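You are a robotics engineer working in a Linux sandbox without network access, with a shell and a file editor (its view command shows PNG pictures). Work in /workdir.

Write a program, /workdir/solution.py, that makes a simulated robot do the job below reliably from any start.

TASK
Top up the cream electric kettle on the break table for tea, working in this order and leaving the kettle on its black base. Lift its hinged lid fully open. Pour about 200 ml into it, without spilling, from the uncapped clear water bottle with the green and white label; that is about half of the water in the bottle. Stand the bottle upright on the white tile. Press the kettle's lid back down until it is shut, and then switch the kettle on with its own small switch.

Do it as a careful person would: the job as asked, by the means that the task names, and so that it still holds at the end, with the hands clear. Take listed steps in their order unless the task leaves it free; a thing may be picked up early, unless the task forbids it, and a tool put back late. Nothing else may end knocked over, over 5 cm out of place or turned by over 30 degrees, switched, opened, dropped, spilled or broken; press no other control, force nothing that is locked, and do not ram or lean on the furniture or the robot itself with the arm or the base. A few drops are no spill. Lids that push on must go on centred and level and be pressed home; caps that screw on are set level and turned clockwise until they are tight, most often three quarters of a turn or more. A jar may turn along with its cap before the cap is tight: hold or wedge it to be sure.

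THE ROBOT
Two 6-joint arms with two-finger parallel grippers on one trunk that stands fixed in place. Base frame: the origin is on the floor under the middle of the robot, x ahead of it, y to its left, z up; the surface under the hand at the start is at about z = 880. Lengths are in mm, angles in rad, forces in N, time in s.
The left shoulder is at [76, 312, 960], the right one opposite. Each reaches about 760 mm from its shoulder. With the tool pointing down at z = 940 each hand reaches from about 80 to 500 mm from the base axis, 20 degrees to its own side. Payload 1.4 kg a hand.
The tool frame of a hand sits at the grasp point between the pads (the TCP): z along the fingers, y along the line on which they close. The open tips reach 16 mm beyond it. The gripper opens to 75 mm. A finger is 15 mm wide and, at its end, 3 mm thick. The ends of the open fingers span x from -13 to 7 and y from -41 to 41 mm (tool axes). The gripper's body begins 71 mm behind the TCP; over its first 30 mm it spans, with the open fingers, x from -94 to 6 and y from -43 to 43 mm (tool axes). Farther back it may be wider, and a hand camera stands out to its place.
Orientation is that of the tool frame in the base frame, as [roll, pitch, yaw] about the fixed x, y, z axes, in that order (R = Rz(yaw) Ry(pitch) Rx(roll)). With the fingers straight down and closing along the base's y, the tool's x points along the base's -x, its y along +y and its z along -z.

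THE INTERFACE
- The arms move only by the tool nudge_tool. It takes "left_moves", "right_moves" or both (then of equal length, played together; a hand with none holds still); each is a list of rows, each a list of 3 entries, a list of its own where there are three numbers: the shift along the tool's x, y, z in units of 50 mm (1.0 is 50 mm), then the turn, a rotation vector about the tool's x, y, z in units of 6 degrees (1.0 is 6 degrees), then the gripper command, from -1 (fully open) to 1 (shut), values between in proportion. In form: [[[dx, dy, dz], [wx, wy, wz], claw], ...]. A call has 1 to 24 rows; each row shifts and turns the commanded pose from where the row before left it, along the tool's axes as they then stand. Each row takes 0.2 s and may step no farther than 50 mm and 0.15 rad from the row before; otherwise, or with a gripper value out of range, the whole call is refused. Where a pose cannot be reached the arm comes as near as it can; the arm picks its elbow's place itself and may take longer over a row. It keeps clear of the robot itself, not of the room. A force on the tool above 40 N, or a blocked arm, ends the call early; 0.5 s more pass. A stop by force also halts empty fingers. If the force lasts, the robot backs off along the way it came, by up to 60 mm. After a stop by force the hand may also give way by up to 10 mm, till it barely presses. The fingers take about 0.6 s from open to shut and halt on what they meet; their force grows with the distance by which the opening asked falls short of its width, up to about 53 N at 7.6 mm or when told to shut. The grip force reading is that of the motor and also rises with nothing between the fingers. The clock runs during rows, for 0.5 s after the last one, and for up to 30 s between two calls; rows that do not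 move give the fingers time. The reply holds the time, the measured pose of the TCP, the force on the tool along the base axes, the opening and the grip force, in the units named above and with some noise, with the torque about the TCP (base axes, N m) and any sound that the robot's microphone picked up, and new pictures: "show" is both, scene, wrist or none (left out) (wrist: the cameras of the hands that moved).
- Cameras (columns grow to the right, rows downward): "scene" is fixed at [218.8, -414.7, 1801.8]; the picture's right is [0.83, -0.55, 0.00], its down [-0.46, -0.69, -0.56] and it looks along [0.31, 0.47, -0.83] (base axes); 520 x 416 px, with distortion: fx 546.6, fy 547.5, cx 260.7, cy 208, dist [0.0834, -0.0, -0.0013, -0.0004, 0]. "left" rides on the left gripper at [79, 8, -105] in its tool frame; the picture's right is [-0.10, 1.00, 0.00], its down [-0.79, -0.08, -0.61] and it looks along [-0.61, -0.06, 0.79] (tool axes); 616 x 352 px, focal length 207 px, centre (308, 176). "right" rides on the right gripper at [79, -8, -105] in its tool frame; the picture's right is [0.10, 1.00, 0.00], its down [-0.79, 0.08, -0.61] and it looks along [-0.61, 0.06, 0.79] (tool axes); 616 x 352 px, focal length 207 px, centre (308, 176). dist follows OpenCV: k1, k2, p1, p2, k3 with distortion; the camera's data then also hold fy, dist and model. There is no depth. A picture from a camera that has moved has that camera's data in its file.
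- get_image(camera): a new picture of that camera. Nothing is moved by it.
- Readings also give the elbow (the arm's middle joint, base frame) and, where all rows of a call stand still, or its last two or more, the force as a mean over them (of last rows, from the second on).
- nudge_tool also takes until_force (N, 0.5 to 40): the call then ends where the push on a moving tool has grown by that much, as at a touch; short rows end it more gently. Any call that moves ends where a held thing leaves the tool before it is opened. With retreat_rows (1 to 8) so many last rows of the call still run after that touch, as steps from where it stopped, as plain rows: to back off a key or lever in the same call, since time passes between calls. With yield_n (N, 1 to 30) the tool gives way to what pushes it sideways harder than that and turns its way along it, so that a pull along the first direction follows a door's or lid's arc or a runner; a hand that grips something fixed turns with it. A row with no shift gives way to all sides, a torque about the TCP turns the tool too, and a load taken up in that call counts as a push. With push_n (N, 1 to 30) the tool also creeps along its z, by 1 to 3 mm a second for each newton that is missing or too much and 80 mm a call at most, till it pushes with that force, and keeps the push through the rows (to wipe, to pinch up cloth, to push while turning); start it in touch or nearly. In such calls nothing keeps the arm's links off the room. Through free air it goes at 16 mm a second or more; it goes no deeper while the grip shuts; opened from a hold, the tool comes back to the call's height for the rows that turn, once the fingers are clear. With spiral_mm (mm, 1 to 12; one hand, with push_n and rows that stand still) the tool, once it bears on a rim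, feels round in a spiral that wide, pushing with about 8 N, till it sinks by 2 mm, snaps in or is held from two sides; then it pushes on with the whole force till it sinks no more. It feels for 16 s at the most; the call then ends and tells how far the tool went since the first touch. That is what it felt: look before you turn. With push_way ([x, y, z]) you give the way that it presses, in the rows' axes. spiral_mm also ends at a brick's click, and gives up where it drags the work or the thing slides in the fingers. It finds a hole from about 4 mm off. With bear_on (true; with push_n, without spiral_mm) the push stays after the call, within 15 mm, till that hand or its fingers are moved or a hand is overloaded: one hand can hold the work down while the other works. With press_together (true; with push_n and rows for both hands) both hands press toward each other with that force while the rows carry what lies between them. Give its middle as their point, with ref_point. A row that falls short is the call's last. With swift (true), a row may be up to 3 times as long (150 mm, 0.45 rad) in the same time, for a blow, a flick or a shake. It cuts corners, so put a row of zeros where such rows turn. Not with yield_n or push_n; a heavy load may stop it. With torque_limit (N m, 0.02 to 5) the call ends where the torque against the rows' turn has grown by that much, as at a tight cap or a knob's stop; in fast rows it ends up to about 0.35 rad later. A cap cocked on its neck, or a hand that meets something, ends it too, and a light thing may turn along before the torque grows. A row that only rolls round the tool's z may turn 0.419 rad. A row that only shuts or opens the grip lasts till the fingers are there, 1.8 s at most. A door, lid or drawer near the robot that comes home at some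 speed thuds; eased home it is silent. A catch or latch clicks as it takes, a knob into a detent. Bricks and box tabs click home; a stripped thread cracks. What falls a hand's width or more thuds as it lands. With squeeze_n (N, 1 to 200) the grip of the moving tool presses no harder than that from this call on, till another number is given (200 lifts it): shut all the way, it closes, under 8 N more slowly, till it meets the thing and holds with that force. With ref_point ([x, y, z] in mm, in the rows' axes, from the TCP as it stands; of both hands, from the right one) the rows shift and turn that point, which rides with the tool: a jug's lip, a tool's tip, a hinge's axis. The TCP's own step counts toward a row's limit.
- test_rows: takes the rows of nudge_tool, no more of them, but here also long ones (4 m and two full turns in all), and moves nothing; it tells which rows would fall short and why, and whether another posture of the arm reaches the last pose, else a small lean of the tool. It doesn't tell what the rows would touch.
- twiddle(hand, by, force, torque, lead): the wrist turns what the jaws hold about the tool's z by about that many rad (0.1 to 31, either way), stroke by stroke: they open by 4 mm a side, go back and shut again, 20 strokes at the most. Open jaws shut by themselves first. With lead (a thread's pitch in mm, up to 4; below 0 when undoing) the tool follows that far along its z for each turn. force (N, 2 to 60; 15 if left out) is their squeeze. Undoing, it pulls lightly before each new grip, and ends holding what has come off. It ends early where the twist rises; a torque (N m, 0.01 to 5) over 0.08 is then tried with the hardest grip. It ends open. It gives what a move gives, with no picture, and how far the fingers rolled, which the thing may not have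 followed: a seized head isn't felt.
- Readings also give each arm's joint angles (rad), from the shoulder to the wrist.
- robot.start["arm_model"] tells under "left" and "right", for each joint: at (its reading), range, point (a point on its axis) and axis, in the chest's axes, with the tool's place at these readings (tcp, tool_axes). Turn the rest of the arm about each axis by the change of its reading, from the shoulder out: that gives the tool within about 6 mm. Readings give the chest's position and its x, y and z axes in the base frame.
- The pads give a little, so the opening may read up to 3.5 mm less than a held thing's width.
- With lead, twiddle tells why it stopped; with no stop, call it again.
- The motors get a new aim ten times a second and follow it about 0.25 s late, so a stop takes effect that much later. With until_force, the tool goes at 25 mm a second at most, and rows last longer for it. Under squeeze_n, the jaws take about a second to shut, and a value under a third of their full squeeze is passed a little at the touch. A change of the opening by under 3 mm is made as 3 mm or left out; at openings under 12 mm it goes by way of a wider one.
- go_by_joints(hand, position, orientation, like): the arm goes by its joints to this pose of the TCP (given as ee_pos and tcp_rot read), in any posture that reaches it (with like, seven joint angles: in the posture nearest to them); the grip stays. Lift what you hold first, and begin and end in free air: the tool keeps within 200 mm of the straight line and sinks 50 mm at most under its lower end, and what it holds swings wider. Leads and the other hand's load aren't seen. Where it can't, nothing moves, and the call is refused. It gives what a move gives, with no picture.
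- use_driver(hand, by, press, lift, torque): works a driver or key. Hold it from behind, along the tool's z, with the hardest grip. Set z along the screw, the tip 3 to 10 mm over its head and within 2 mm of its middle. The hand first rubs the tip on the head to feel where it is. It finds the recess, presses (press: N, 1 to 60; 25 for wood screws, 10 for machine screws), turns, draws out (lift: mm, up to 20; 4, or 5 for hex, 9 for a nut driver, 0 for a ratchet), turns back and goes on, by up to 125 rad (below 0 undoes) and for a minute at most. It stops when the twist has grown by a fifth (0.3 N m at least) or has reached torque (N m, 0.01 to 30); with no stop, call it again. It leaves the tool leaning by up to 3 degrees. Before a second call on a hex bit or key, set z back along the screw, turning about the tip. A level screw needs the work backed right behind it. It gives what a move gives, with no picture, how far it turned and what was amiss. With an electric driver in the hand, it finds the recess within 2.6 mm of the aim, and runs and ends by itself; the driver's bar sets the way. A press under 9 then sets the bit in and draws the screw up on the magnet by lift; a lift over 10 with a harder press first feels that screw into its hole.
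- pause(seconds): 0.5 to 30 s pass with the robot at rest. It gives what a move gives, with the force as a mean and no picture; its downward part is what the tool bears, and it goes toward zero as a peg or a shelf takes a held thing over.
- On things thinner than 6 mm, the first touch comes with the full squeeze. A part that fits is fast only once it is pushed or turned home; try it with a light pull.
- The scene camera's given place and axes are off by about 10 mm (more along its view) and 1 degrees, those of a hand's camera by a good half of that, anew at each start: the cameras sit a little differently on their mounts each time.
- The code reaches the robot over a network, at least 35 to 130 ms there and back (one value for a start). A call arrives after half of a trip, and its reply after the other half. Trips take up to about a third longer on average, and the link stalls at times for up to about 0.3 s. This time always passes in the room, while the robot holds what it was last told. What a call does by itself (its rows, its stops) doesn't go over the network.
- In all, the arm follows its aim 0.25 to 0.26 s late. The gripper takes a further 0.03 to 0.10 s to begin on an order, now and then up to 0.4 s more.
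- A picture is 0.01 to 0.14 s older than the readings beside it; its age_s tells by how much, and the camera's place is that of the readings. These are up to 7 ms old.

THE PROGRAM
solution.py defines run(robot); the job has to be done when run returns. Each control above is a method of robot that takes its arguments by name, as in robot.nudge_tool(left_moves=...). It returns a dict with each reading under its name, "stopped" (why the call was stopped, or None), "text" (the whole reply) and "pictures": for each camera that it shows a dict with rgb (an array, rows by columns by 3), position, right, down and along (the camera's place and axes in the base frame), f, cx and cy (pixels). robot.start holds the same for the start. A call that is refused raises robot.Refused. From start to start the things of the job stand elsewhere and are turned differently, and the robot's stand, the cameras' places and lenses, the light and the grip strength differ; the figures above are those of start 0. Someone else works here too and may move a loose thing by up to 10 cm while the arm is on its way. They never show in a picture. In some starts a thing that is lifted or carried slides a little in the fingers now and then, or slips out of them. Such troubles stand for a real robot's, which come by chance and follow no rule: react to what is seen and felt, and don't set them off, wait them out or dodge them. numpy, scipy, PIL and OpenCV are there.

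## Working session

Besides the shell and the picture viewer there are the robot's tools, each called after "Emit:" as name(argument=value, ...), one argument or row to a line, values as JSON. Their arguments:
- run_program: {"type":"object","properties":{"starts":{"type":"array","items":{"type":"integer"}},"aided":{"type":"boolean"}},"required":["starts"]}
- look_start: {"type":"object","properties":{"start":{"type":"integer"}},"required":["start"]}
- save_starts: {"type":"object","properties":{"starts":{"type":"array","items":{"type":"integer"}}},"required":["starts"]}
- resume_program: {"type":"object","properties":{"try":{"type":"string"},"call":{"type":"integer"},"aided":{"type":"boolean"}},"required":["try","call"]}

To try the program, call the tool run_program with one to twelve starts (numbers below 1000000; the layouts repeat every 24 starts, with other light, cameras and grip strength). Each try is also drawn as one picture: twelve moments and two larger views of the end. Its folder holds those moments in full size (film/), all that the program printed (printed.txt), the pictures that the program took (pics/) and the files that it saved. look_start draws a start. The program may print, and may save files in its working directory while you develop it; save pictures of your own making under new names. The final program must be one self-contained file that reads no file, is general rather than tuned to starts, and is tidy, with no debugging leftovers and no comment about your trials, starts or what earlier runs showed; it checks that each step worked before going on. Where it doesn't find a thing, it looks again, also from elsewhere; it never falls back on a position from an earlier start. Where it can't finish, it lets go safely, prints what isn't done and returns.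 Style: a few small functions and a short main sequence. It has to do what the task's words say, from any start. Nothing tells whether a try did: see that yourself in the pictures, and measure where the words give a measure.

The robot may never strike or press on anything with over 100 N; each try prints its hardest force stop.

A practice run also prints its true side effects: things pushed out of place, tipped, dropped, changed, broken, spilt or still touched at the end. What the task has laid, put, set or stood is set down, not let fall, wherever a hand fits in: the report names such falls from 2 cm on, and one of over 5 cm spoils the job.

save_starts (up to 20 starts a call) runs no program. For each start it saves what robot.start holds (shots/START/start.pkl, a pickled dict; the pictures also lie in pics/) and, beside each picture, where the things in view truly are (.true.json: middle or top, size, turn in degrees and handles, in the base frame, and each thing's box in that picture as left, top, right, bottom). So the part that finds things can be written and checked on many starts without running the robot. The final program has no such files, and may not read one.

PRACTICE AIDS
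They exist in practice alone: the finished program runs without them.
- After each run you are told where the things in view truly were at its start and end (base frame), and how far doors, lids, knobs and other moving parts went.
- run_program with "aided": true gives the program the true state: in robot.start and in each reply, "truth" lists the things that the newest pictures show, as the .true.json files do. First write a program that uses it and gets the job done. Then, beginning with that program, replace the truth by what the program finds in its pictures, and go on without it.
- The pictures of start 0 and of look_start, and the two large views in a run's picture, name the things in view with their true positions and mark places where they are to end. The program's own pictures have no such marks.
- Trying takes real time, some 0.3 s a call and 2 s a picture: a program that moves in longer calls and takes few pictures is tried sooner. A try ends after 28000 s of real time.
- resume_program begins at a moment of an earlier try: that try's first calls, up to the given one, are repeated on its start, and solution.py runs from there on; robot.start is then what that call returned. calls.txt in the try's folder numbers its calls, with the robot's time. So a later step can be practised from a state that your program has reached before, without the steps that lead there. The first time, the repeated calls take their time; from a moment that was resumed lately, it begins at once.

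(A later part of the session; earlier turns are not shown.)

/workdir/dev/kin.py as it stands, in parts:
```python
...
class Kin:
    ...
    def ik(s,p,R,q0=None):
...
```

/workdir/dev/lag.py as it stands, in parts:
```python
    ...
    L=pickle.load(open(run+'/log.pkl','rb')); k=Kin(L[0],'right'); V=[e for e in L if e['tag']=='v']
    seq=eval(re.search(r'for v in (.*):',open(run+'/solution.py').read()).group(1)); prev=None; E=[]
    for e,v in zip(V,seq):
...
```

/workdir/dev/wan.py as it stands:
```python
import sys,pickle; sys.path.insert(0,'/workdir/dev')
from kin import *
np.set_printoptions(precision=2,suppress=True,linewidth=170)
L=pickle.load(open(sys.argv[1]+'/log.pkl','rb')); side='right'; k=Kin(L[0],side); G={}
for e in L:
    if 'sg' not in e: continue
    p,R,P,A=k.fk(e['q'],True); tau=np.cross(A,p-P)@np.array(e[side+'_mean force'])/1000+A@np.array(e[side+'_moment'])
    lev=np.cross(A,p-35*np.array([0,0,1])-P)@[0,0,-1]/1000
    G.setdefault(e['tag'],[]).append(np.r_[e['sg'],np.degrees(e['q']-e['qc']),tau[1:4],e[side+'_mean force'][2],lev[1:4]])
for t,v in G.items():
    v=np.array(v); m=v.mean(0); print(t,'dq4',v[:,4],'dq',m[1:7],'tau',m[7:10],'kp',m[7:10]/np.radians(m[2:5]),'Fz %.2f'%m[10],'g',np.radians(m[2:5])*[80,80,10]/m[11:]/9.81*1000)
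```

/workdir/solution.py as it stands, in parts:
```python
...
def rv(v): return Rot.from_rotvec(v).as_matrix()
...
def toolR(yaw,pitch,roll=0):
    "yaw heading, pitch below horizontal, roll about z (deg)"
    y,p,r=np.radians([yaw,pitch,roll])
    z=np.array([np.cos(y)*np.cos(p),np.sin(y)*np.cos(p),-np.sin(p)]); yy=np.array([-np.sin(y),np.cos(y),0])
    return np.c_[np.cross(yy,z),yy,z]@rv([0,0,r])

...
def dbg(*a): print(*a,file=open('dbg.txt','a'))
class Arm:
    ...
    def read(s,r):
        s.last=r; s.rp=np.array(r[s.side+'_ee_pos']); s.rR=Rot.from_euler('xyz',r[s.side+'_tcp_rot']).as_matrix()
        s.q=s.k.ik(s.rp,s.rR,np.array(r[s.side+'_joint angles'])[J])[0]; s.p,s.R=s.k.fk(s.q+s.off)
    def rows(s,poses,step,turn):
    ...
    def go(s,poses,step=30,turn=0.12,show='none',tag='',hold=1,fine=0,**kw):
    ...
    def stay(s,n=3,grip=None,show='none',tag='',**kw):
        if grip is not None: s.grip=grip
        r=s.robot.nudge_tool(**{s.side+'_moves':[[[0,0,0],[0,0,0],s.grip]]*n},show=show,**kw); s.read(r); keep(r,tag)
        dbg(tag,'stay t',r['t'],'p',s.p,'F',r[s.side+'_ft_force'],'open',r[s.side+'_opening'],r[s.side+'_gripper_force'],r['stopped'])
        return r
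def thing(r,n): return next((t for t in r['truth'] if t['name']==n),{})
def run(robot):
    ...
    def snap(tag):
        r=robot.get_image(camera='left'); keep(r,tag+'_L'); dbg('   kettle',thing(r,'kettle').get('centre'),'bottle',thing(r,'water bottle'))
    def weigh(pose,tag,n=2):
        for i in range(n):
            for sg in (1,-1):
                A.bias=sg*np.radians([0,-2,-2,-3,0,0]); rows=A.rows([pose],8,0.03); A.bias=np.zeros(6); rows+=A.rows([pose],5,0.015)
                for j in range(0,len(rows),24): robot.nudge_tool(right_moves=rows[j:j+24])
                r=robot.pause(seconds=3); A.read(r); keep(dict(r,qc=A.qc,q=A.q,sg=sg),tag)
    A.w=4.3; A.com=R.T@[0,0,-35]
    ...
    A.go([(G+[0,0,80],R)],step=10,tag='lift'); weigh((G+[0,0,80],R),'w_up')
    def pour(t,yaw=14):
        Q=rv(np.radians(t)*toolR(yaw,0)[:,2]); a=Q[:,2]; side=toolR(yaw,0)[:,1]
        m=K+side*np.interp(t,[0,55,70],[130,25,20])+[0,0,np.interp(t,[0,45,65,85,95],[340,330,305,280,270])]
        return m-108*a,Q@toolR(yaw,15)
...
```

View /workdir/v/a.png

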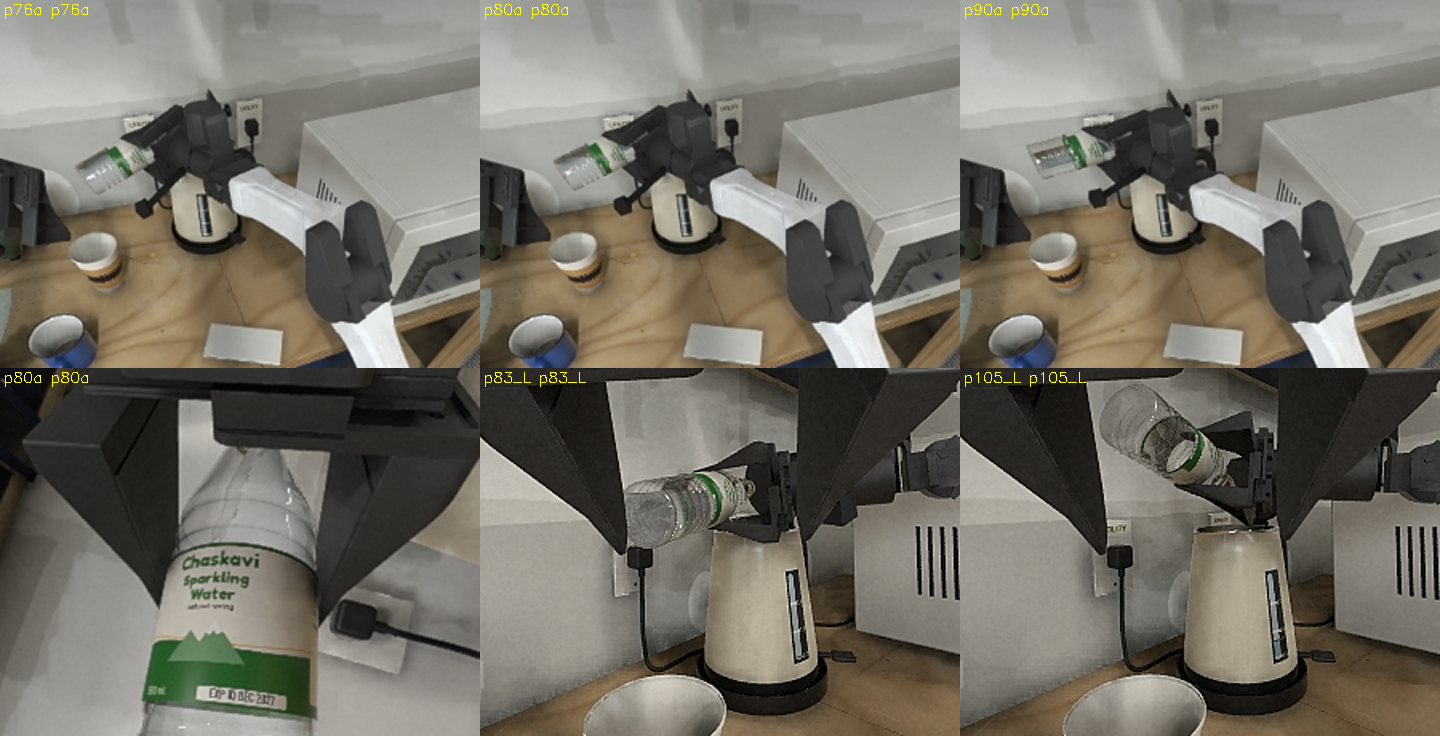

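```bash
cd /workdir; python3 - <<'E'
s=open('solution.py').read()
s=s[:s.index("    def pour(t")]
s=s.replace("[0,-2,-2,-3,0,0]","[0,0,0,-2.5,0,0]").replace("A.rows([pose],5,0.015)","A.rows([pose],5,0.011)").replace("n=2","n=4").replace("r=robot.pause(seconds=3)","r=robot.pause(seconds=0.5)")
s+='''
    A.go([(G+[0,0,150],toolR(27,30))],step=10,tag='lift'); weigh((G+[0,0,150],toolR(27,30)),'w_up2')
    A.go([(G+[0,0,20],R)],step=10,tag='down',fine=1)
    for z in (10,5,0,-4): A.go([(G+[0,0,z],R)],step=3,tag='down')
    for w in (3,2,1,0): A.w=w; A.go([(G,R)],step=3,tag='unload')
    A.stay(4,-1,tag='rel'); A.go([(G-130*h,R),(G-130*h+[0,0,150],toolR(27,30))],tag='away'); snap('away')
    R=toolR(12,5); A.grip=1
    def arc(a,lift):
        Q=rv([np.radians(a),0,0]); return piv+Q@(knob+[0,0,lift]-piv),Q@R
    P=arc(82,22); A.go([(P[0]-120*P[1][:,2],P[1])],show='wrist',tag='c0'); A.go([P],step=15,show='both',tag='c1',fine=1)
    for a in (75,60,40,20,10,0):
        r=A.go([arc(a,12)],step=5,turn=0.06,show='scene',tag=f'c{a}'); dbg('   lid',thing(r,'kettle lid').get('now'),r['text'].split('chest axes')[1][50:])
    for f in (2,5):
        A.push=np.array([0,0,-f]); r=A.go([arc(0,10)],step=5,turn=0.06,show='both',tag=f'press{f}'); dbg('   lid',thing(r,'kettle lid').get('now'),r['text'].split('chest axes')[1][50:])
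    snap('press'); A.push=np.zeros(3); P=arc(0,25); A.go([P,(P[0]-130*R[:,2],R)],step=15,show='wrist',tag='cback')
    S=K+[-101,-58,42]; R=toolR(15,42); tip=R@[5,0,15]
    A.go([(S-tip+[-70,-20,120],R),(S-tip+[-50,-15,50],R)],show='wrist',tag='s0')
    A.go([(S-tip+[0,0,12],R)],step=10,show='wrist',tag='s1',fine=2); snap('s1')
    for z,f in [(5,0),(0,0),(-5,0),(-10,0),(-10,1),(-10,2),(-10,3),(-10,4),(-10,6)]:
        A.push=np.array([0,0,-f]); r=A.go([(S-tip+[0,0,z],R)],step=4,show='scene',tag=f's{z}_{f}'); dbg('   sw',thing(r,'kettle switch').get('now'),r['text'].split('chest axes')[1][50:])
    A.push=np.zeros(3); A.go([(S-tip+[0,0,12],R)],step=10,show='wrist',tag='s2'); snap('s2')
    A.go([(S-tip+[-50,-15,50],R)],show='wrist',tag='s3')
    r=robot.pause(seconds=10); dbg(r['text'].split('chest axes')[1][50:]); A.stay(1,show='both',tag='s4')
'''
open('solution.py','w').write(s)
E
```

```text
(no output)
```

Emit:
run_program(
  starts=[11],
  aided=true,
)

```text
start 11: the program crashed; ended at 39 s after 21 calls; force stops 0; side effects: none; picture: runs/007_start11/film.png
truly, at the start (base frame, mm): kettle lid middle [721.0, -155.0, 1095.0], turned to -0.0 degrees (shut 0.0, open 82.0); water bottle middle [524.0, -68.0, 986.0], turned -76.0 degrees; kettle middle [720.0, -183.0, 994.0], turned -90.0 degrees; white wall tile middle [366.0, -132.0, 884.0], turned 63.0 degrees; kettle switch middle [623.0, -208.0, 918.0], turned to 0.0 degrees (shut 0.0, open 14.0); teaspoon middle [450.0, 470.0, 887.0], turned -170.0 degrees; enamel mug middle [440.0, 320.0, 920.0], turned -120.0 degrees; microwave door middle [328.0, -544.0, 1021.0], turned to 0.0 degrees (shut 0.0, open 100.0); kettle base middle [720.0, -152.0, 891.0], turned -90.0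 degrees; microwave cord middle [785.0, -380.0, 909.0]; enamel mug middle [440.0, 180.0, 920.0], turned -180.0 degrees; microwave plug middle [878.0, -330.0, 1050.0], turned -90.0 degrees; ham sandwich middle [600.0, 530.0, 898.0]; dish towel middle [613.0, 397.0, 881.0], its own corners [[543.0, 501.0, 881.0], [537.0, 304.0, 881.0], [675.0, 296.0, 881.0], [682.0, 493.0, 881.0]], 100% lying open; kettle cord middle [849.0, -94.0, 919.0]; paper cup middle [620.0, 100.0, 936.0], turned -180.0 degrees
truly, at the end (base frame, mm): kettle lid middle [720.0, -205.0, 1152.0], turned to 82.0 degrees (shut 0.0, open 82.0); water bottle middle [524.0, -68.0, 986.0], turned -76.0 degrees; kettle middle [720.0, -183.0, 994.0], turned -90.0 degrees; white wall tile middle [366.0, -132.0, 884.0], turned 63.0 degrees; kettle switch middle [623.0, -207.0, 918.0], turned to 0.0 degrees (shut 0.0, open 14.0); paper cup middle [620.0, 100.0, 936.0], turned -180.0 degrees; enamel mug middle [440.0, 180.0, 920.0], turned -180.0 degrees; kettle base middle [720.0, -152.0, 891.0], turned -90.0 degrees; enamel mug middle [440.0, 320.0, 920.0], turned -120.0 degrees; radio tuning knob middle [741.0, 301.0, 936.0], turned to 0.0 degrees (shut 0.0, open 270.0); kettle cord middle [849.0, -94.0, 919.0]; radio volume knob middle [741.0, 348.0, 936.0], turned to 0.0 degrees (shut 0.0, open 270.0); kettle plug middle [878.0, -60.0, 1050.0], turned -90.0 degrees; dish towel middle [613.0, 397.0, 881.0], its own corners [[543.0, 501.0, 881.0], [537.0, 304.0, 881.0], [675.0, 296.0, 881.0], [682.0, 493.0, 881.0]], 100% lying open; radio middle [792.0, 400.0, 976.0], turned -90.0 degrees; microwave cord middle [785.0, -380.0, 909.0]
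truly, parts that move: kettle lid turns from 0 (shut) to 82 (open) degrees: -0 at the start, -0 to 82 on the way, 82 at the end; kettle switch turns from 0 (shut) to 14 (open) degrees: 0 at the start, 0 to 0 on the way, 0 at the end; microwave door turns from 0 (shut) to 100 (open) degrees: 0 at the start, 0 to 0 on the way, 0 at the end; radio tuning knob turns from 0 (shut) to 270 (open) degrees: 0 at the start, 0 to 0 on the way, 0 at the end; radio volume knob turns from 0 (shut) to 270 (open) degrees: 0 at the start, 0 to 0 on the way, 0 at the end
Traceback (most recent call last):
  File "solution.py", line 94, in run
    A.stay(6,1,tag='bgrip',squeeze_n=400)
    ~~~~~~^^^^^^^^^^^^^^^^^^^^^^^^^^^^^^^
  File "solution.py", line 76, in stay
    r=s.robot.nudge_tool(**{s.side+'_moves':[[[0,0,0],[0,0,0],s.grip]]*n},show=show,**kw); s.read(r); keep(r,tag)
Refused: 400 is not a number from 1 to 200
```

```bash
cd /workdir; sed -i 's/squeeze_n=400/squeeze_n=200/; s/squeeze_n=40)/squeeze_n=20)/' solution.py; grep -n squeeze_n solution.py
```

```text
89:    A.stay(6,1,tag='kgrip',squeeze_n=20)
94:    A.stay(6,1,tag='bgrip',squeeze_n=200)
```

Emit:
run_program(
  starts=[11],
  aided=true,
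)

```text
start 11: the program ran to its end; ended at 176 s after 102 calls; force stops 0; side effects: none; picture: runs/008_start11/film.png
truly, at the start (base frame, mm): kettle lid middle [721.0, -155.0, 1095.0], turned to -0.0 degrees (shut 0.0, open 82.0); water bottle middle [524.0, -68.0, 986.0], turned -76.0 degrees; kettle middle [720.0, -183.0, 994.0], turned -90.0 degrees; white wall tile middle [366.0, -132.0, 884.0], turned 63.0 degrees; kettle switch middle [623.0, -208.0, 918.0], turned to 0.0 degrees (shut 0.0, open 14.0); teaspoon middle [450.0, 470.0, 887.0], turned -170.0 degrees; enamel mug middle [440.0, 320.0, 920.0], turned -120.0 degrees; microwave door middle [328.0, -544.0, 1021.0], turned to 0.0 degrees (shut 0.0, open 100.0); kettle base middle [720.0, -152.0, 891.0], turned -90.0 degrees; microwave cord middle [785.0, -380.0, 909.0]; enamel mug middle [440.0, 180.0, 920.0], turned -180.0 degrees; microwave plug middle [878.0, -330.0, 1050.0], turned -90.0 degrees; ham sandwich middle [600.0, 530.0, 898.0]; dish towel middle [613.0, 397.0, 881.0], its own corners [[543.0, 501.0, 881.0], [537.0, 304.0, 881.0], [675.0, 296.0, 881.0], [682.0, 493.0, 881.0]], 100% lying open; kettle cord middle [849.0, -94.0, 919.0]; paper cup middle [620.0, 100.0, 936.0], turned -180.0 degrees
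truly, at the end (base frame, mm): kettle lid middle [721.0, -155.0, 1095.0], turned to -0.0 degrees (shut 0.0, open 82.0); water bottle middle [524.0, -69.0, 986.0], turned -77.0 degrees; kettle middle [720.0, -183.0, 994.0], turned -90.0 degrees; white wall tile middle [366.0, -132.0, 884.0], turned 63.0 degrees; kettle switch middle [625.0, -206.0, 909.0], turned to 14.0 degrees (shut 0.0, open 14.0); kettle base middle [720.0, -152.0, 891.0], turned -90.0 degrees; paper cup middle [620.0, 100.0, 936.0], turned -180.0 degrees; enamel mug middle [440.0, 180.0, 920.0], turned -180.0 degrees; microwave cord middle [785.0, -380.0, 909.0]; enamel mug middle [440.0, 320.0, 920.0], turned -120.0 degrees; kettle cord middle [849.0, -94.0, 919.0]; radio tuning knob middle [741.0, 301.0, 936.0], turned to 0.0 degrees (shut 0.0, open 270.0); microwave plug middle [878.0, -330.0, 1050.0], turned -90.0 degrees; lid middle [780.0, 120.0, 886.0], turned -180.0 degrees; radio volume knob middle [741.0, 348.0, 936.0], turned to 0.0 degrees (shut 0.0, open 270.0); kettle plug middle [878.0, -60.0, 1050.0], turned -90.0 degrees
truly, parts that move: kettle lid turns from 0 (shut) to 82 (open) degrees: -0 at the start, -0 to 82 on the way, -0 at the end; kettle switch turns from 0 (shut) to 14 (open) degrees: 0 at the start, 0 to 14 on the way, 14 at the end; microwave door turns from 0 (shut) to 100 (open) degrees: 0 at the start, 0 to 0 on the way, 0 at the end; radio tuning knob turns from 0 (shut) to 270 (open) degrees: 0 at the start, 0 to 0 on the way, 0 at the end; radio volume knob turns from 0 (shut) to 270 (open) degrees: 0 at the start, 0 to 0 on the way, 0 at the end; microwave turntable turns from 0 (shut) to 90 (open) degrees: 0 at the start, 0 to 0 on the way, 0 at the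 end
```

```bash
cd /workdir; python3 dev/wan.py runs/008_start11;  grep -A100 "^lift" runs/008_start11/dbg.txt | sed -e "s/'name': 'water bottle', //; s/'size.*'tilt'/tilt/; s/ right t [0-9.]*//; s/open .*//; s/'foot.*//" | cut -c1-130 | grep -v '^$' | tail -n +5
```

```text
w_up dq4 [4.69 6.25 4.69 6.4  4.72 6.16 4.36 6.21] dq [-0.01  2.1   1.57  5.43  0.07 -0.01] tau [2.68 2.12 0.96] kp [73.06 77.56 10.13] Fz -5.04 g [600.54 479.64 441.39]
w_up2 dq4 [4.   4.75 4.03 4.88 3.31 4.91 4.25 4.81] dq [-0.04  1.21  1.36  4.37  0.06  0.01] tau [2.27 2.38 1.27] kp [107.83 100.39  16.69] Fz -5.29 g [346.23 454.91 417.45]
down p [ 524.2  -68.1 1014.1] err [ 0.2 -0.1  9.1] rot [ 0.4 -0.8 -0. ] F [-3.4, -0.1, -1.4] 
down p [ 524.4  -67.8 1007.4] err [0.4 0.2 2.4] rot [ 0.  -0.1 -0.1] F [-0.9, 0.5, -2.1] 
down p [ 524.7  -67.5 1003. ] err [0.7 0.5 8. ] rot [ 0.2 -0.5 -0.1] F [-0.6, -0.1, -1.2] 
down p [523.8 -68.2 998.4] err [-0.2 -0.2  8.4] rot [ 0.2 -0.5 -0.1] F [1.0, -0.3, -1.0] 
down p [523.9 -68.2 992.6] err [-0.1 -0.2  7.6] rot [ 0.2 -0.5 -0.1] F [-0.6, 0.2, -1.8] 
down p [523.5 -68.1 988.5] err [-0.5 -0.1  7.5] rot [ 0.2 -0.6  0. ] F [0.4, 0.3, -1.0] 
unload p [523.6 -67.9 986.6] err [-0.4  0.1  1.6] rot [ 0.1 -0.4 -0.1] F [1.3, 0.6, -1.2] 
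unload p [523.3 -67.5 986.3] err [-0.7  0.5  1.3] rot [ 0.1 -0.3 -0. ] F [-1.0, 0.3, -3.1] 
unload p [523.4 -67.9 986. ] err [-0.6  0.1  1. ] rot [ 0.1 -0.2 -0.1] F [-0.8, 0.0, -1.4] 
unload p [523.6 -68.3 985.5] err [-0.4 -0.3  0.5] rot [ 0.  -0.2 -0.1] F [-0.9, 0.0, 0.3] 
rel stay t 112.8 p [523.6 -68.3 985.5] F [-0.5, 0.3, -0.7] 
away p [ 406.1 -129.6 1134.4] err [-2.  -2.6 -0.6] rot [ 0.  -0.4 -0.2] F [-3.4, -0.8, -5.6] 
   kettle [720.0, -183.0, 994.0] bottle {'centre': [524.0, -69.0, 986.0], tilt: 0, 
c0 p [ 597.8 -255.6 1159.6] err [-5.2  4.4  7.5] rot [-0.4 -0.7  0.3] F [-5.8, 1.2, 0.4] 
c1 p [ 717.3 -248.2 1180.6] err [-2.7 -2.1  5.3] rot [ 0.1 -0.7 -0.1] F [-7.7, -0.7, -2.0] 
c1 p [ 719.5 -245.9 1176.8] err [-0.5  0.2  1.5] rot [ 0.2  0.1 -0. ] F [-6.8, 0.2, -1.2] 
c75 p [ 720.8 -229.2 1175.6] err [ 0.8 -2.8 -0.4] rot [ 0.5  0.2 -0.1] F [-6.0, -1.5, -1.0] 
   lid 80.1 0]]
head pan, tilt: [-0.358, 0.864]
c60 p [ 721.6 -208.  1169.4] err [ 1.6 -2.9 -7. ] rot [ 0.3  0.5 -0.1] F [-1.5, -0.9, -1.6] 
   lid -0.0 0]]
head pan, tilt: [-0.358, 0.864]
heard: click
c40 p [ 719.3 -179.  1168.8] err [-0.7 -1.3  0.3] rot [ 0.4 -0.2  0. ] F [-5.5, -1.2, -1.8] 
   lid -0.0 0]]
head pan, tilt: [-0.358, 0.864]
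c20 p [ 717.2 -157.3 1158.2] err [-2.8 -2.5  6.6] rot [ 0.5 -0.7  0.1] F [-5.0, -2.0, -1.0] 
   lid -0.0 0]]
head pan, tilt: [-0.358, 0.864]
c10 p [ 719.  -149.  1147.7] err [-1.  -3.1  7.2] rot [ 0.6 -0.5  0.3] F [-7.0, -1.7, -3.1] 
   lid -0.0 0]]
head pan, tilt: [-0.358, 0.864]
c0 p [ 719.3 -141.6 1134.6] err [-0.7 -2.6  6.6] rot [ 0.6 -0.4 -0. ] F [-6.9, -2.3, -2.5] 
   lid -0.0 0]]
head pan, tilt: [-0.358, 0.864]
press2 p [ 719.2 -141.6 1127. ] err [-0.8 -2.6  1. ] rot [-0.1  0.3 -0.1] F [-0.5, -0.5, 2.7] 
   lid -0.0 0.0, 1.0]]
head pan, tilt: [-0.358, 0.864]
press5 p [ 719.3 -141.6 1125.4] err [-0.7 -2.6 -0.6] rot [-0.2  0.4 -0.4] F [-1.2, -0.9, 4.3] 
   lid -0.0 0.0, 1.0]]
head pan, tilt: [-0.358, 0.864]
   kettle [720.0, -183.0, 994.0] bottle {'centre': [524.0, -69.0, 986.0], tilt: 0, 
cback p [ 596.3 -165.9 1150.6] err [ 3.   0.  -1.7] rot [-0.2  0.6  0. ] F [4.8, 0.8, 2.4] 
s0 p [ 559.4 -227.6  992.5] err [-2.  -0.6  6.8] rot [ 0.1 -0.6 -0.1] F [-1.1, -0.8, 1.4] 
s1 p [ 608.  -213.2  948.7] err [-3.5 -1.2  1. ] rot [-0.2  0.1  0.2] F [-5.5, -0.5, -0.7] 
s1 p [ 612.1 -212.5  949.3] err [ 0.6 -0.5  1.6] rot [-0.1 -0.1  0.2] F [-4.7, -2.4, -1.3] 
s1 p [ 612.2 -212.1  949.2] err [ 0.7 -0.1  1.5] rot [ 0.2 -0.1 -0.2] F [-0.7, -0.7, 0.9] 
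   kettle [720.0, -183.0, 994.0] bottle {'centre': [524.0, -69.0, 986.0], tilt: 0, 
s5_0 p [ 612.3 -212.   945.7] err [ 0.8 -0.   5. ] rot [ 0.2 -0.2 -0.2] F [1.6, -0.8, 1.7] 
   sw 0.0 0]]
head pan, tilt: [-0.358, 0.864]
s0_0 p [ 612.2 -212.   943. ] err [ 0.8 -0.   7.3] rot [ 0.3 -0.3 -0.1] F [0.2, -1.0, 1.9] 
   sw 0.0 0]]
head pan, tilt: [-0.358, 0.864]
s-5_0 p [ 612.2 -211.6  939.2] err [0.7 0.4 8.5] rot [ 0.3 -0.4 -0.2] F [0.0, -0.1, 2.4] 
   sw 0.0 0]]
head pan, tilt: [-0.358, 0.864]
s-10_0 p [ 612.6 -212.   935.3] err [ 1.1 -0.   9.6] rot [ 0.3 -0.6 -0.2] F [0.2, 0.1, 1.7] 
   sw 0.0 0]]
head pan, tilt: [-0.358, 0.864]
s-10_1 p [ 612.9 -212.1  932.9] err [ 1.4 -0.   7.2] rot [ 0.2 -0.8 -0.1] F [1.2, -0.1, 2.6] 
   sw 0.6 0]]
head pan, tilt: [-0.358, 0.864]
s-10_2 p [ 605.9 -212.4  922.3] err [-5.6 -0.4 -3.4] rot [-0.1  1.4 -0.1] F [-6.1, -1.4, 0.2] 
   sw 14.0 0]]
head pan, tilt: [-0.358, 0.864]
heard: click
s-10_3 p [ 604.  -213.6  916.6] err [-7.5 -1.5 -9.2] rot [-0.3  2.4 -0.2] F [-1.4, -0.2, 2.5] 
   sw 14.0 0]]
head pan, tilt: [-0.358, 0.864]
s-10_4 p [ 602.8 -215.4  915. ] err [ -8.7  -3.3 -10.8] rot [-0.3  2.8 -0.4] F [-6.3, -1.7, 0.8] 
   sw 14.0 0.0, 1.0]]
head pan, tilt: [-0.358, 0.864]
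s-10_6 p [ 595.7 -215.2  907.1] err [-15.8  -3.2 -18.7] rot [-0.8  4.8 -0.3] F [-0.8, 0.8, 1.7] 
   sw 14.0 0]]
head pan, tilt: [-0.358, 0.864]
s2 p [ 611.1 -211.8  937.1] err [ -0.4   0.2 -10.7] rot [-0.2  1.4 -0.2] F [0.0, -0.8, -2.0] 
   kettle [720.0, -183.0, 994.0] bottle {'centre': [524.0, -69.0, 986.0], tilt: 0, 
s3 p [ 566.  -223.   983.9] err [ 4.5  4.  -1.9] rot [ 0.2 -0.  -0.3] F [4.8, 1.7, 0.0] 
0]]
head pan, tilt: [-0.358, 0.864]
s4 stay t 175.6 p [ 565.6 -223.5  983.7] F [3.6, 0.3, 0.9] 
```

```bash
cd /workdir; cat > dev/reach.py <<'E'
import sys; sys.path.insert(0,'/workdir/dev')
from kin import *
np.set_printoptions(precision=2,suppress=True,linewidth=170)
d=pickle.load(open('/workdir/shots/0/start.pkl','rb'))
for side,K in [('left',(720,48)),('right',(720,48)),('right',(770,-202)),('right',(720,-102)),('right',(720,-252))]:
    k=Kin(d,side); K=np.array([*K,880.]); knob=K+[0,13,236]; piv=K+[0,-62,215]; print(side,K)
    for depth in (0,7):
      for pitch in (-6,0,6):
        row=[]
        for yaw in range(-30,41,10):
            R=toolR(yaw,pitch); worst=[]
            for a in (0,30,60,85):
                Q=rv([np.radians(a),0,0]); q,e=k.ik(piv+Q@(knob-depth*R[:,2]-piv),Q@R,[0,.5,1.2,0,1.57,0]); worst.append(q[2] if e<1 else -e)
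            row.append(min(worst))
        print('  depth',depth,'pitch',pitch,np.array(row))
E
python3 dev/reach.py
```

```text
left [720.  48. 880.]
  depth 0 pitch -6 [-105.54  -78.71  -54.26  -35.91  -29.23  -28.25  -40.72  -64.66]
  depth 0 pitch 0 [-117.87  -84.14  -67.29  -46.97  -39.08  -40.41  -52.62  -69.51]
  depth 0 pitch 6 [-130.47 -103.    -80.21  -63.03  -49.35  -54.49  -64.99  -87.68]
  depth 7 pitch -6 [-102.35  -75.08  -48.74  -30.67  -22.53  -21.47  -37.1   -61.69]
  depth 7 pitch 0 [-115.51  -74.46  -63.1   -39.23  -34.84  -35.97  -49.07  -72.67]
  depth 7 pitch 6 [-128.66  -99.97  -76.56  -58.31  -47.73  -50.59  -60.74  -84.8 ]
right [720.  48. 880.]
  depth 0 pitch -6 [-100.21  -69.47  -43.18  -27.12  -13.73  -19.28   -2.72   -6.87]
  depth 0 pitch 0 [-108.59  -77.72  -54.41  -38.72  -26.06  -18.33  -16.12  -19.59]
  depth 0 pitch 6 [-109.1   -87.24  -68.02  -52.01  -40.06  -32.86  -30.87  -34.24]
  depth 7 pitch -6 [-98.26 -66.05 -39.82 -21.14  -7.33   0.4    0.49   0.24]
  depth 7 pitch 0 [-107.15  -74.98  -49.53  -33.38  -19.97  -11.78   -9.44  -13.13]
  depth 7 pitch 6 [-105.67  -84.08  -64.3   -47.46  -34.86  -27.25  -25.16  -28.72]
right [ 770. -202.  880.]
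  depth 0 pitch -6 [-62.88 -31.09  -2.6    0.77   0.9    0.87   0.73   0.3 ]
  depth 0 pitch 0 [-66.55 -37.59 -13.28   0.59   0.74   0.68   0.46 -14.19]
  depth 0 pitch 6 [-74.14 -45.67 -22.05  -6.6    0.32  -3.89 -12.44 -27.08]
  depth 7 pitch -6 [-60.21 -27.18   0.45   0.86   0.97   0.94   0.82   0.53]
  depth 7 pitch 0 [-64.08 -34.09  -7.98   0.71   0.83   0.78   0.61  -7.66]
  depth 7 pitch 6 [-71.56 -42.18 -17.81   0.24   0.56   0.44  -7.92 -23.08]
right [ 720. -102.  880.]
  depth 0 pitch -6 [-44.67  -9.     0.82   1.05   1.14   1.15   1.11   1.01]
  depth 0 pitch 0 [-48.23 -15.74   0.65   0.93   1.01   1.03   0.98   0.87]
  depth 0 pitch 6 [-56.3  -28.77  -2.51   0.71   0.82   0.84   0.79   0.62]
  depth 7 pitch -6 [-42.65  -5.87   0.89   1.11   1.19   1.21   1.17   1.07]
  depth 7 pitch 0 [-45.23 -13.47   0.73   0.99   1.07   1.09   1.05   0.93]
  depth 7 pitch 6 [-53.85 -25.65   0.42   0.79   0.9    0.92   0.86   0.71]
right [ 720. -252.  880.]
  depth 0 pitch -6 [-27.82   0.6    1.03   1.24   1.33   1.32   1.23   1.08]
  depth 0 pitch 0 [-30.48   0.45   0.94   1.15   1.24   1.22   1.12   0.95]
  depth 0 pitch 6 [-38.16  -9.42   0.79   1.03   1.11   1.07   0.95   0.74]
  depth 7 pitch -6 [-25.1    0.68   1.08   1.29   1.38   1.37   1.28   1.13]
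  depth 7 pitch 0 [-29.74   0.56   1.     1.21   1.29   1.27   1.17   1.  ]
  depth 7 pitch 6 [-36.03  -5.45   0.86   1.08   1.16   1.12   1.01   0.8 ]
```

```bash
cd /workdir; ls; ls dev; ls runs; wc -l dev/*.py; cat dev/kin.py; cat dev/base1.py
```

```text
dev
pics
runs
shots
solution.py
start0
v
ba.py
base0.py
base1.py
kin.py
lag.py
mont.py
ov.py
ov2.py
reach.py
rect.py
sheet.py
tab.py
tags.py
wan.py
003_start0
004_start11
004_start16
004_start4
005_start11
006_start11
007_start11
008_start11
   79 dev/ba.py
   34 dev/base0.py
   79 dev/base1.py
   48 dev/kin.py
   16 dev/lag.py
    9 dev/mont.py
   24 dev/ov.py
   17 dev/ov2.py
   15 dev/reach.py
   29 dev/rect.py
   15 dev/sheet.py
   17 dev/tab.py
   13 dev/tags.py
   11 dev/wan.py
  406 total
import numpy as np, pickle
from scipy.spatial.transform import Rotation as Rot
from scipy.optimize import least_squares
J=[0,1,3,4,5,6]
def rv(v): return Rot.from_rotvec(v).as_matrix()
class Kin:
    def __init__(s,start,side):
        m=start['arm_model'][side]
        s.at=np.array(m['at'])[J]; s.rng=np.array(m['range'])[J]
        c=np.array(start['chest position'])
        s.pt=np.array(m['point'])[J]+c; s.ax=np.array(m['axis'])[J]; s.ax/=np.linalg.norm(s.ax,axis=1)[:,None]
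        s.tcp=np.array(m['tcp'])+c; s.R=np.array(m['tool_axes']).T
    def fk(s,q,links=False):
        R=np.eye(3); t=np.zeros(3); P=[];A=[]
        for i in range(6):
            P.append(R@s.pt[i]+t); A.append(R@s.ax[i])
            Ri=rv(s.ax[i]*(q[i]-s.at[i]))
            t=t+R@(s.pt[i]-Ri@s.pt[i]); R=R@Ri
        if links: return R@s.tcp+t,R@s.R,np.array(P),np.array(A)
        return R@s.tcp+t,R@s.R
    def ik(s,p,R,q0=None):
        q=np.array(q0 if q0 is not None else [0,0.5,2.0,0,1.57,0],float)
        for it in range(100):
            pp,RR,P,A=s.fk(q,True)
            e=np.r_[p-pp,200*Rot.from_matrix(R@RR.T).as_rotvec()]
            if np.linalg.norm(e)<0.01: break
            Jm=np.vstack([np.cross(A,pp-P).T,200*A.T])
            dq=Jm.T@np.linalg.solve(Jm@Jm.T+25*np.eye(6),e)
            dq*=min(1,0.3/np.abs(dq).max())
            q=np.clip(q+dq,s.rng[:,0],s.rng[:,1])
        return q,np.linalg.norm(e)
def toolR(yaw,pitch,roll=0):
    "yaw heading, pitch below horizontal, roll about z (deg)"
    y,p,r=np.radians([yaw,pitch,roll])
    z=np.array([np.cos(y)*np.cos(p),np.sin(y)*np.cos(p),-np.sin(p)]); yy=np.array([-np.sin(y),np.cos(y),0])
    return np.c_[np.cross(yy,z),yy,z]@rv([0,0,r])
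if __name__=='__main__':
    np.set_printoptions(precision=2,suppress=True,linewidth=150)
    d=pickle.load(open('/workdir/shots/0/start.pkl','rb'))
    for side in ['left','right']:
        k=Kin(d,side)
        print(side,k.fk(np.array(d[side+'_joint angles'])[J]),Rot.from_euler('xyz',d[side+'_tcp_rot']).as_matrix())
        p,R,P,A=k.fk([0,0,np.pi/2,0,np.pi/2,0],True); print(p,R,P,A,sep='\n')
    k=Kin(d,'right')
    for z in [930,980,1118,1170]:
      for pitch in [-15,0,15,30,45,60,75,90]:
        ok=[r for r in range(200,900,10) if k.ik(np.array([60+r,-300,z]),toolR(0,pitch))[1]<1]
        print(z,pitch,(ok[0],ok[-1]) if ok else None)
import numpy as np, pickle
from scipy.spatial.transform import Rotation as Rot
from scipy.optimize import least_squares
J=[0,1,3,4,5,6]
def rv(v): return Rot.from_rotvec(v).as_matrix()
class Kin:
    def __init__(s,start,side):
        m=start['arm_model'][side]
        s.at=np.array(m['at'])[J]; s.rng=np.array(m['range'])[J]
        c=np.array(start['chest position'])
        s.pt=np.array(m['point'])[J]+c; s.ax=np.array(m['axis'])[J]; s.ax/=np.linalg.norm(s.ax,axis=1)[:,None]
        s.tcp=np.array(m['tcp'])+c; s.R=np.array(m['tool_axes']).T
    def fk(s,q,links=False):
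        R=np.eye(3); t=np.zeros(3); P=[];A=[]
        for i in range(6):
            P.append(R@s.pt[i]+t); A.append(R@s.ax[i])
            Ri=rv(s.ax[i]*(q[i]-s.at[i]))
            t=t+R@(s.pt[i]-Ri@s.pt[i]); R=R@Ri
        if links: return R@s.tcp+t,R@s.R,np.array(P),np.array(A)
        return R@s.tcp+t,R@s.R
    def ik(s,p,R,q0=None):
        q=np.array(q0 if q0 is not None else [0,0.5,2.0,0,1.57,0],float)
        for it in range(100):
            pp,RR,P,A=s.fk(q,True)
            e=np.r_[p-pp,200*Rot.from_matrix(R@RR.T).as_rotvec()]
            if np.linalg.norm(e)<0.01: break
            Jm=np.vstack([np.cross(A,pp-P).T,200*A.T])
            dq=Jm.T@np.linalg.solve(Jm@Jm.T+25*np.eye(6),e)
            dq*=min(1,0.3/np.abs(dq).max())
            q=np.clip(q+dq,s.rng[:,0],s.rng[:,1])
        return q,np.linalg.norm(e)
def toolR(yaw,pitch,roll=0):
    "yaw heading, pitch below horizontal, roll about z (deg)"
    y,p,r=np.radians([yaw,pitch,roll])
    z=np.array([np.cos(y)*np.cos(p),np.sin(y)*np.cos(p),-np.sin(p)]); yy=np.array([-np.sin(y),np.cos(y),0])
    return np.c_[np.cross(yy,z),yy,z]@rv([0,0,r])

import cv2,time
np.set_printoptions(precision=1,suppress=True,linewidth=170)
LOG=[]; KP=np.array([80,80,80,10,10,10.])
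def keep(r,tag):
    r=dict(r); r['tag']=tag; LOG.append(r); pickle.dump(LOG,open('log.pkl','wb'))
def dbg(*a): print(*a,file=open('dbg.txt','a'))
class Arm:
    def __init__(s,robot,side,off=np.zeros(6)):
        s.robot=robot; s.side=side; s.k=Kin(robot.start if 'arm_model' in robot.start else pickle.load(open('/workdir/shots/11/start.pkl','rb')),side); s.off=np.radians(off); s.read(robot.start); s.cp,s.cR=s.rp.copy(),s.rR.copy(); s.grip=-1; s.bias=np.zeros(6); s.w=0; s.com=np.zeros(3); s.push=np.zeros(3)
    def read(s,r):
        s.last=r; s.rp=np.array(r[s.side+'_ee_pos']); s.rR=Rot.from_euler('xyz',r[s.side+'_tcp_rot']).as_matrix()
        s.q=s.k.ik(s.rp,s.rR,np.array(r[s.side+'_joint angles'])[J])[0]; s.p,s.R=s.k.fk(s.q+s.off)
    def rows(s,poses,step,turn):
        rows=[]; q=s.q
        for p,R in poses:
            q,e=s.k.ik(np.array(p,float),R,q)
            if e>1: dbg('UNREACH',p,e)
            s.goal=q-s.off; _,_,P,A=s.k.fk(q,True); c=p+R@s.com
            s.qc=q-s.off+s.bias+(np.cross(A,c-P)@[0,0,s.w]+np.cross(A,p-P)@s.push)/1000/KP; p,R=s.k.fk(s.qc)
            w=Rot.from_matrix(s.cR.T@R).as_rotvec(); d=p-s.cp
            n=max(1,int(np.ceil(max(np.linalg.norm(d)/step,np.linalg.norm(w)/turn))))
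            for i in range(n):
                rows.append([(s.cR.T@d/n/50).tolist(),(np.degrees(w)/n/6).tolist(),s.grip]); s.cR=s.cR@rv(w/n)
            s.cp=p
        return rows
    def go(s,poses,step=30,turn=0.12,show='none',tag='',hold=1,fine=0,**kw):
        rows=s.rows(poses,step,turn)+[[[0,0,0],[0,0,0],s.grip]]*hold
        for i in range(0,len(rows),24):
            r=s.robot.nudge_tool(**{s.side+'_moves':rows[i:i+24]},show=show if i+24>=len(rows) and not fine else 'none',**kw); s.read(r)
            if r['stopped']: dbg('STOP',r['stopped']); s.cp,s.cR=s.rp.copy(),s.rR.copy(); break
        p,R=poses[-1]
        dbg(tag,s.side,'t',r['t'],'p',s.p,'err',s.p-p,'rot',np.degrees(Rot.from_matrix(s.R@R.T).as_rotvec()),'F',r[s.side+'_ft_force'],'open',r[s.side+'_opening'],r[s.side+'_gripper_force'],[l for l in r['text'].split('\n') if 'sound' in l or 'hear' in l])
        if fine:
            s.bias=s.bias+0.8*(s.goal-s.q); r=s.go(poses[-1:],show=show,tag=tag,fine=fine-1); s.bias=np.zeros(6); return r
        keep(dict(r,qc=s.qc,q=s.q),tag)
        return r
    def stay(s,n=3,grip=None,show='none',tag='',**kw):
        if grip is not None: s.grip=grip
        r=s.robot.nudge_tool(**{s.side+'_moves':[[[0,0,0],[0,0,0],s.grip]]*n},show=show,**kw); s.read(r); keep(r,tag)
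        dbg(tag,'stay t',r['t'],'p',s.p,'F',r[s.side+'_ft_force'],'open',r[s.side+'_opening'],r[s.side+'_gripper_force'],r['stopped'])
        return r
def thing(r,n): return next((t for t in r['truth'] if t['name']==n),{})
```

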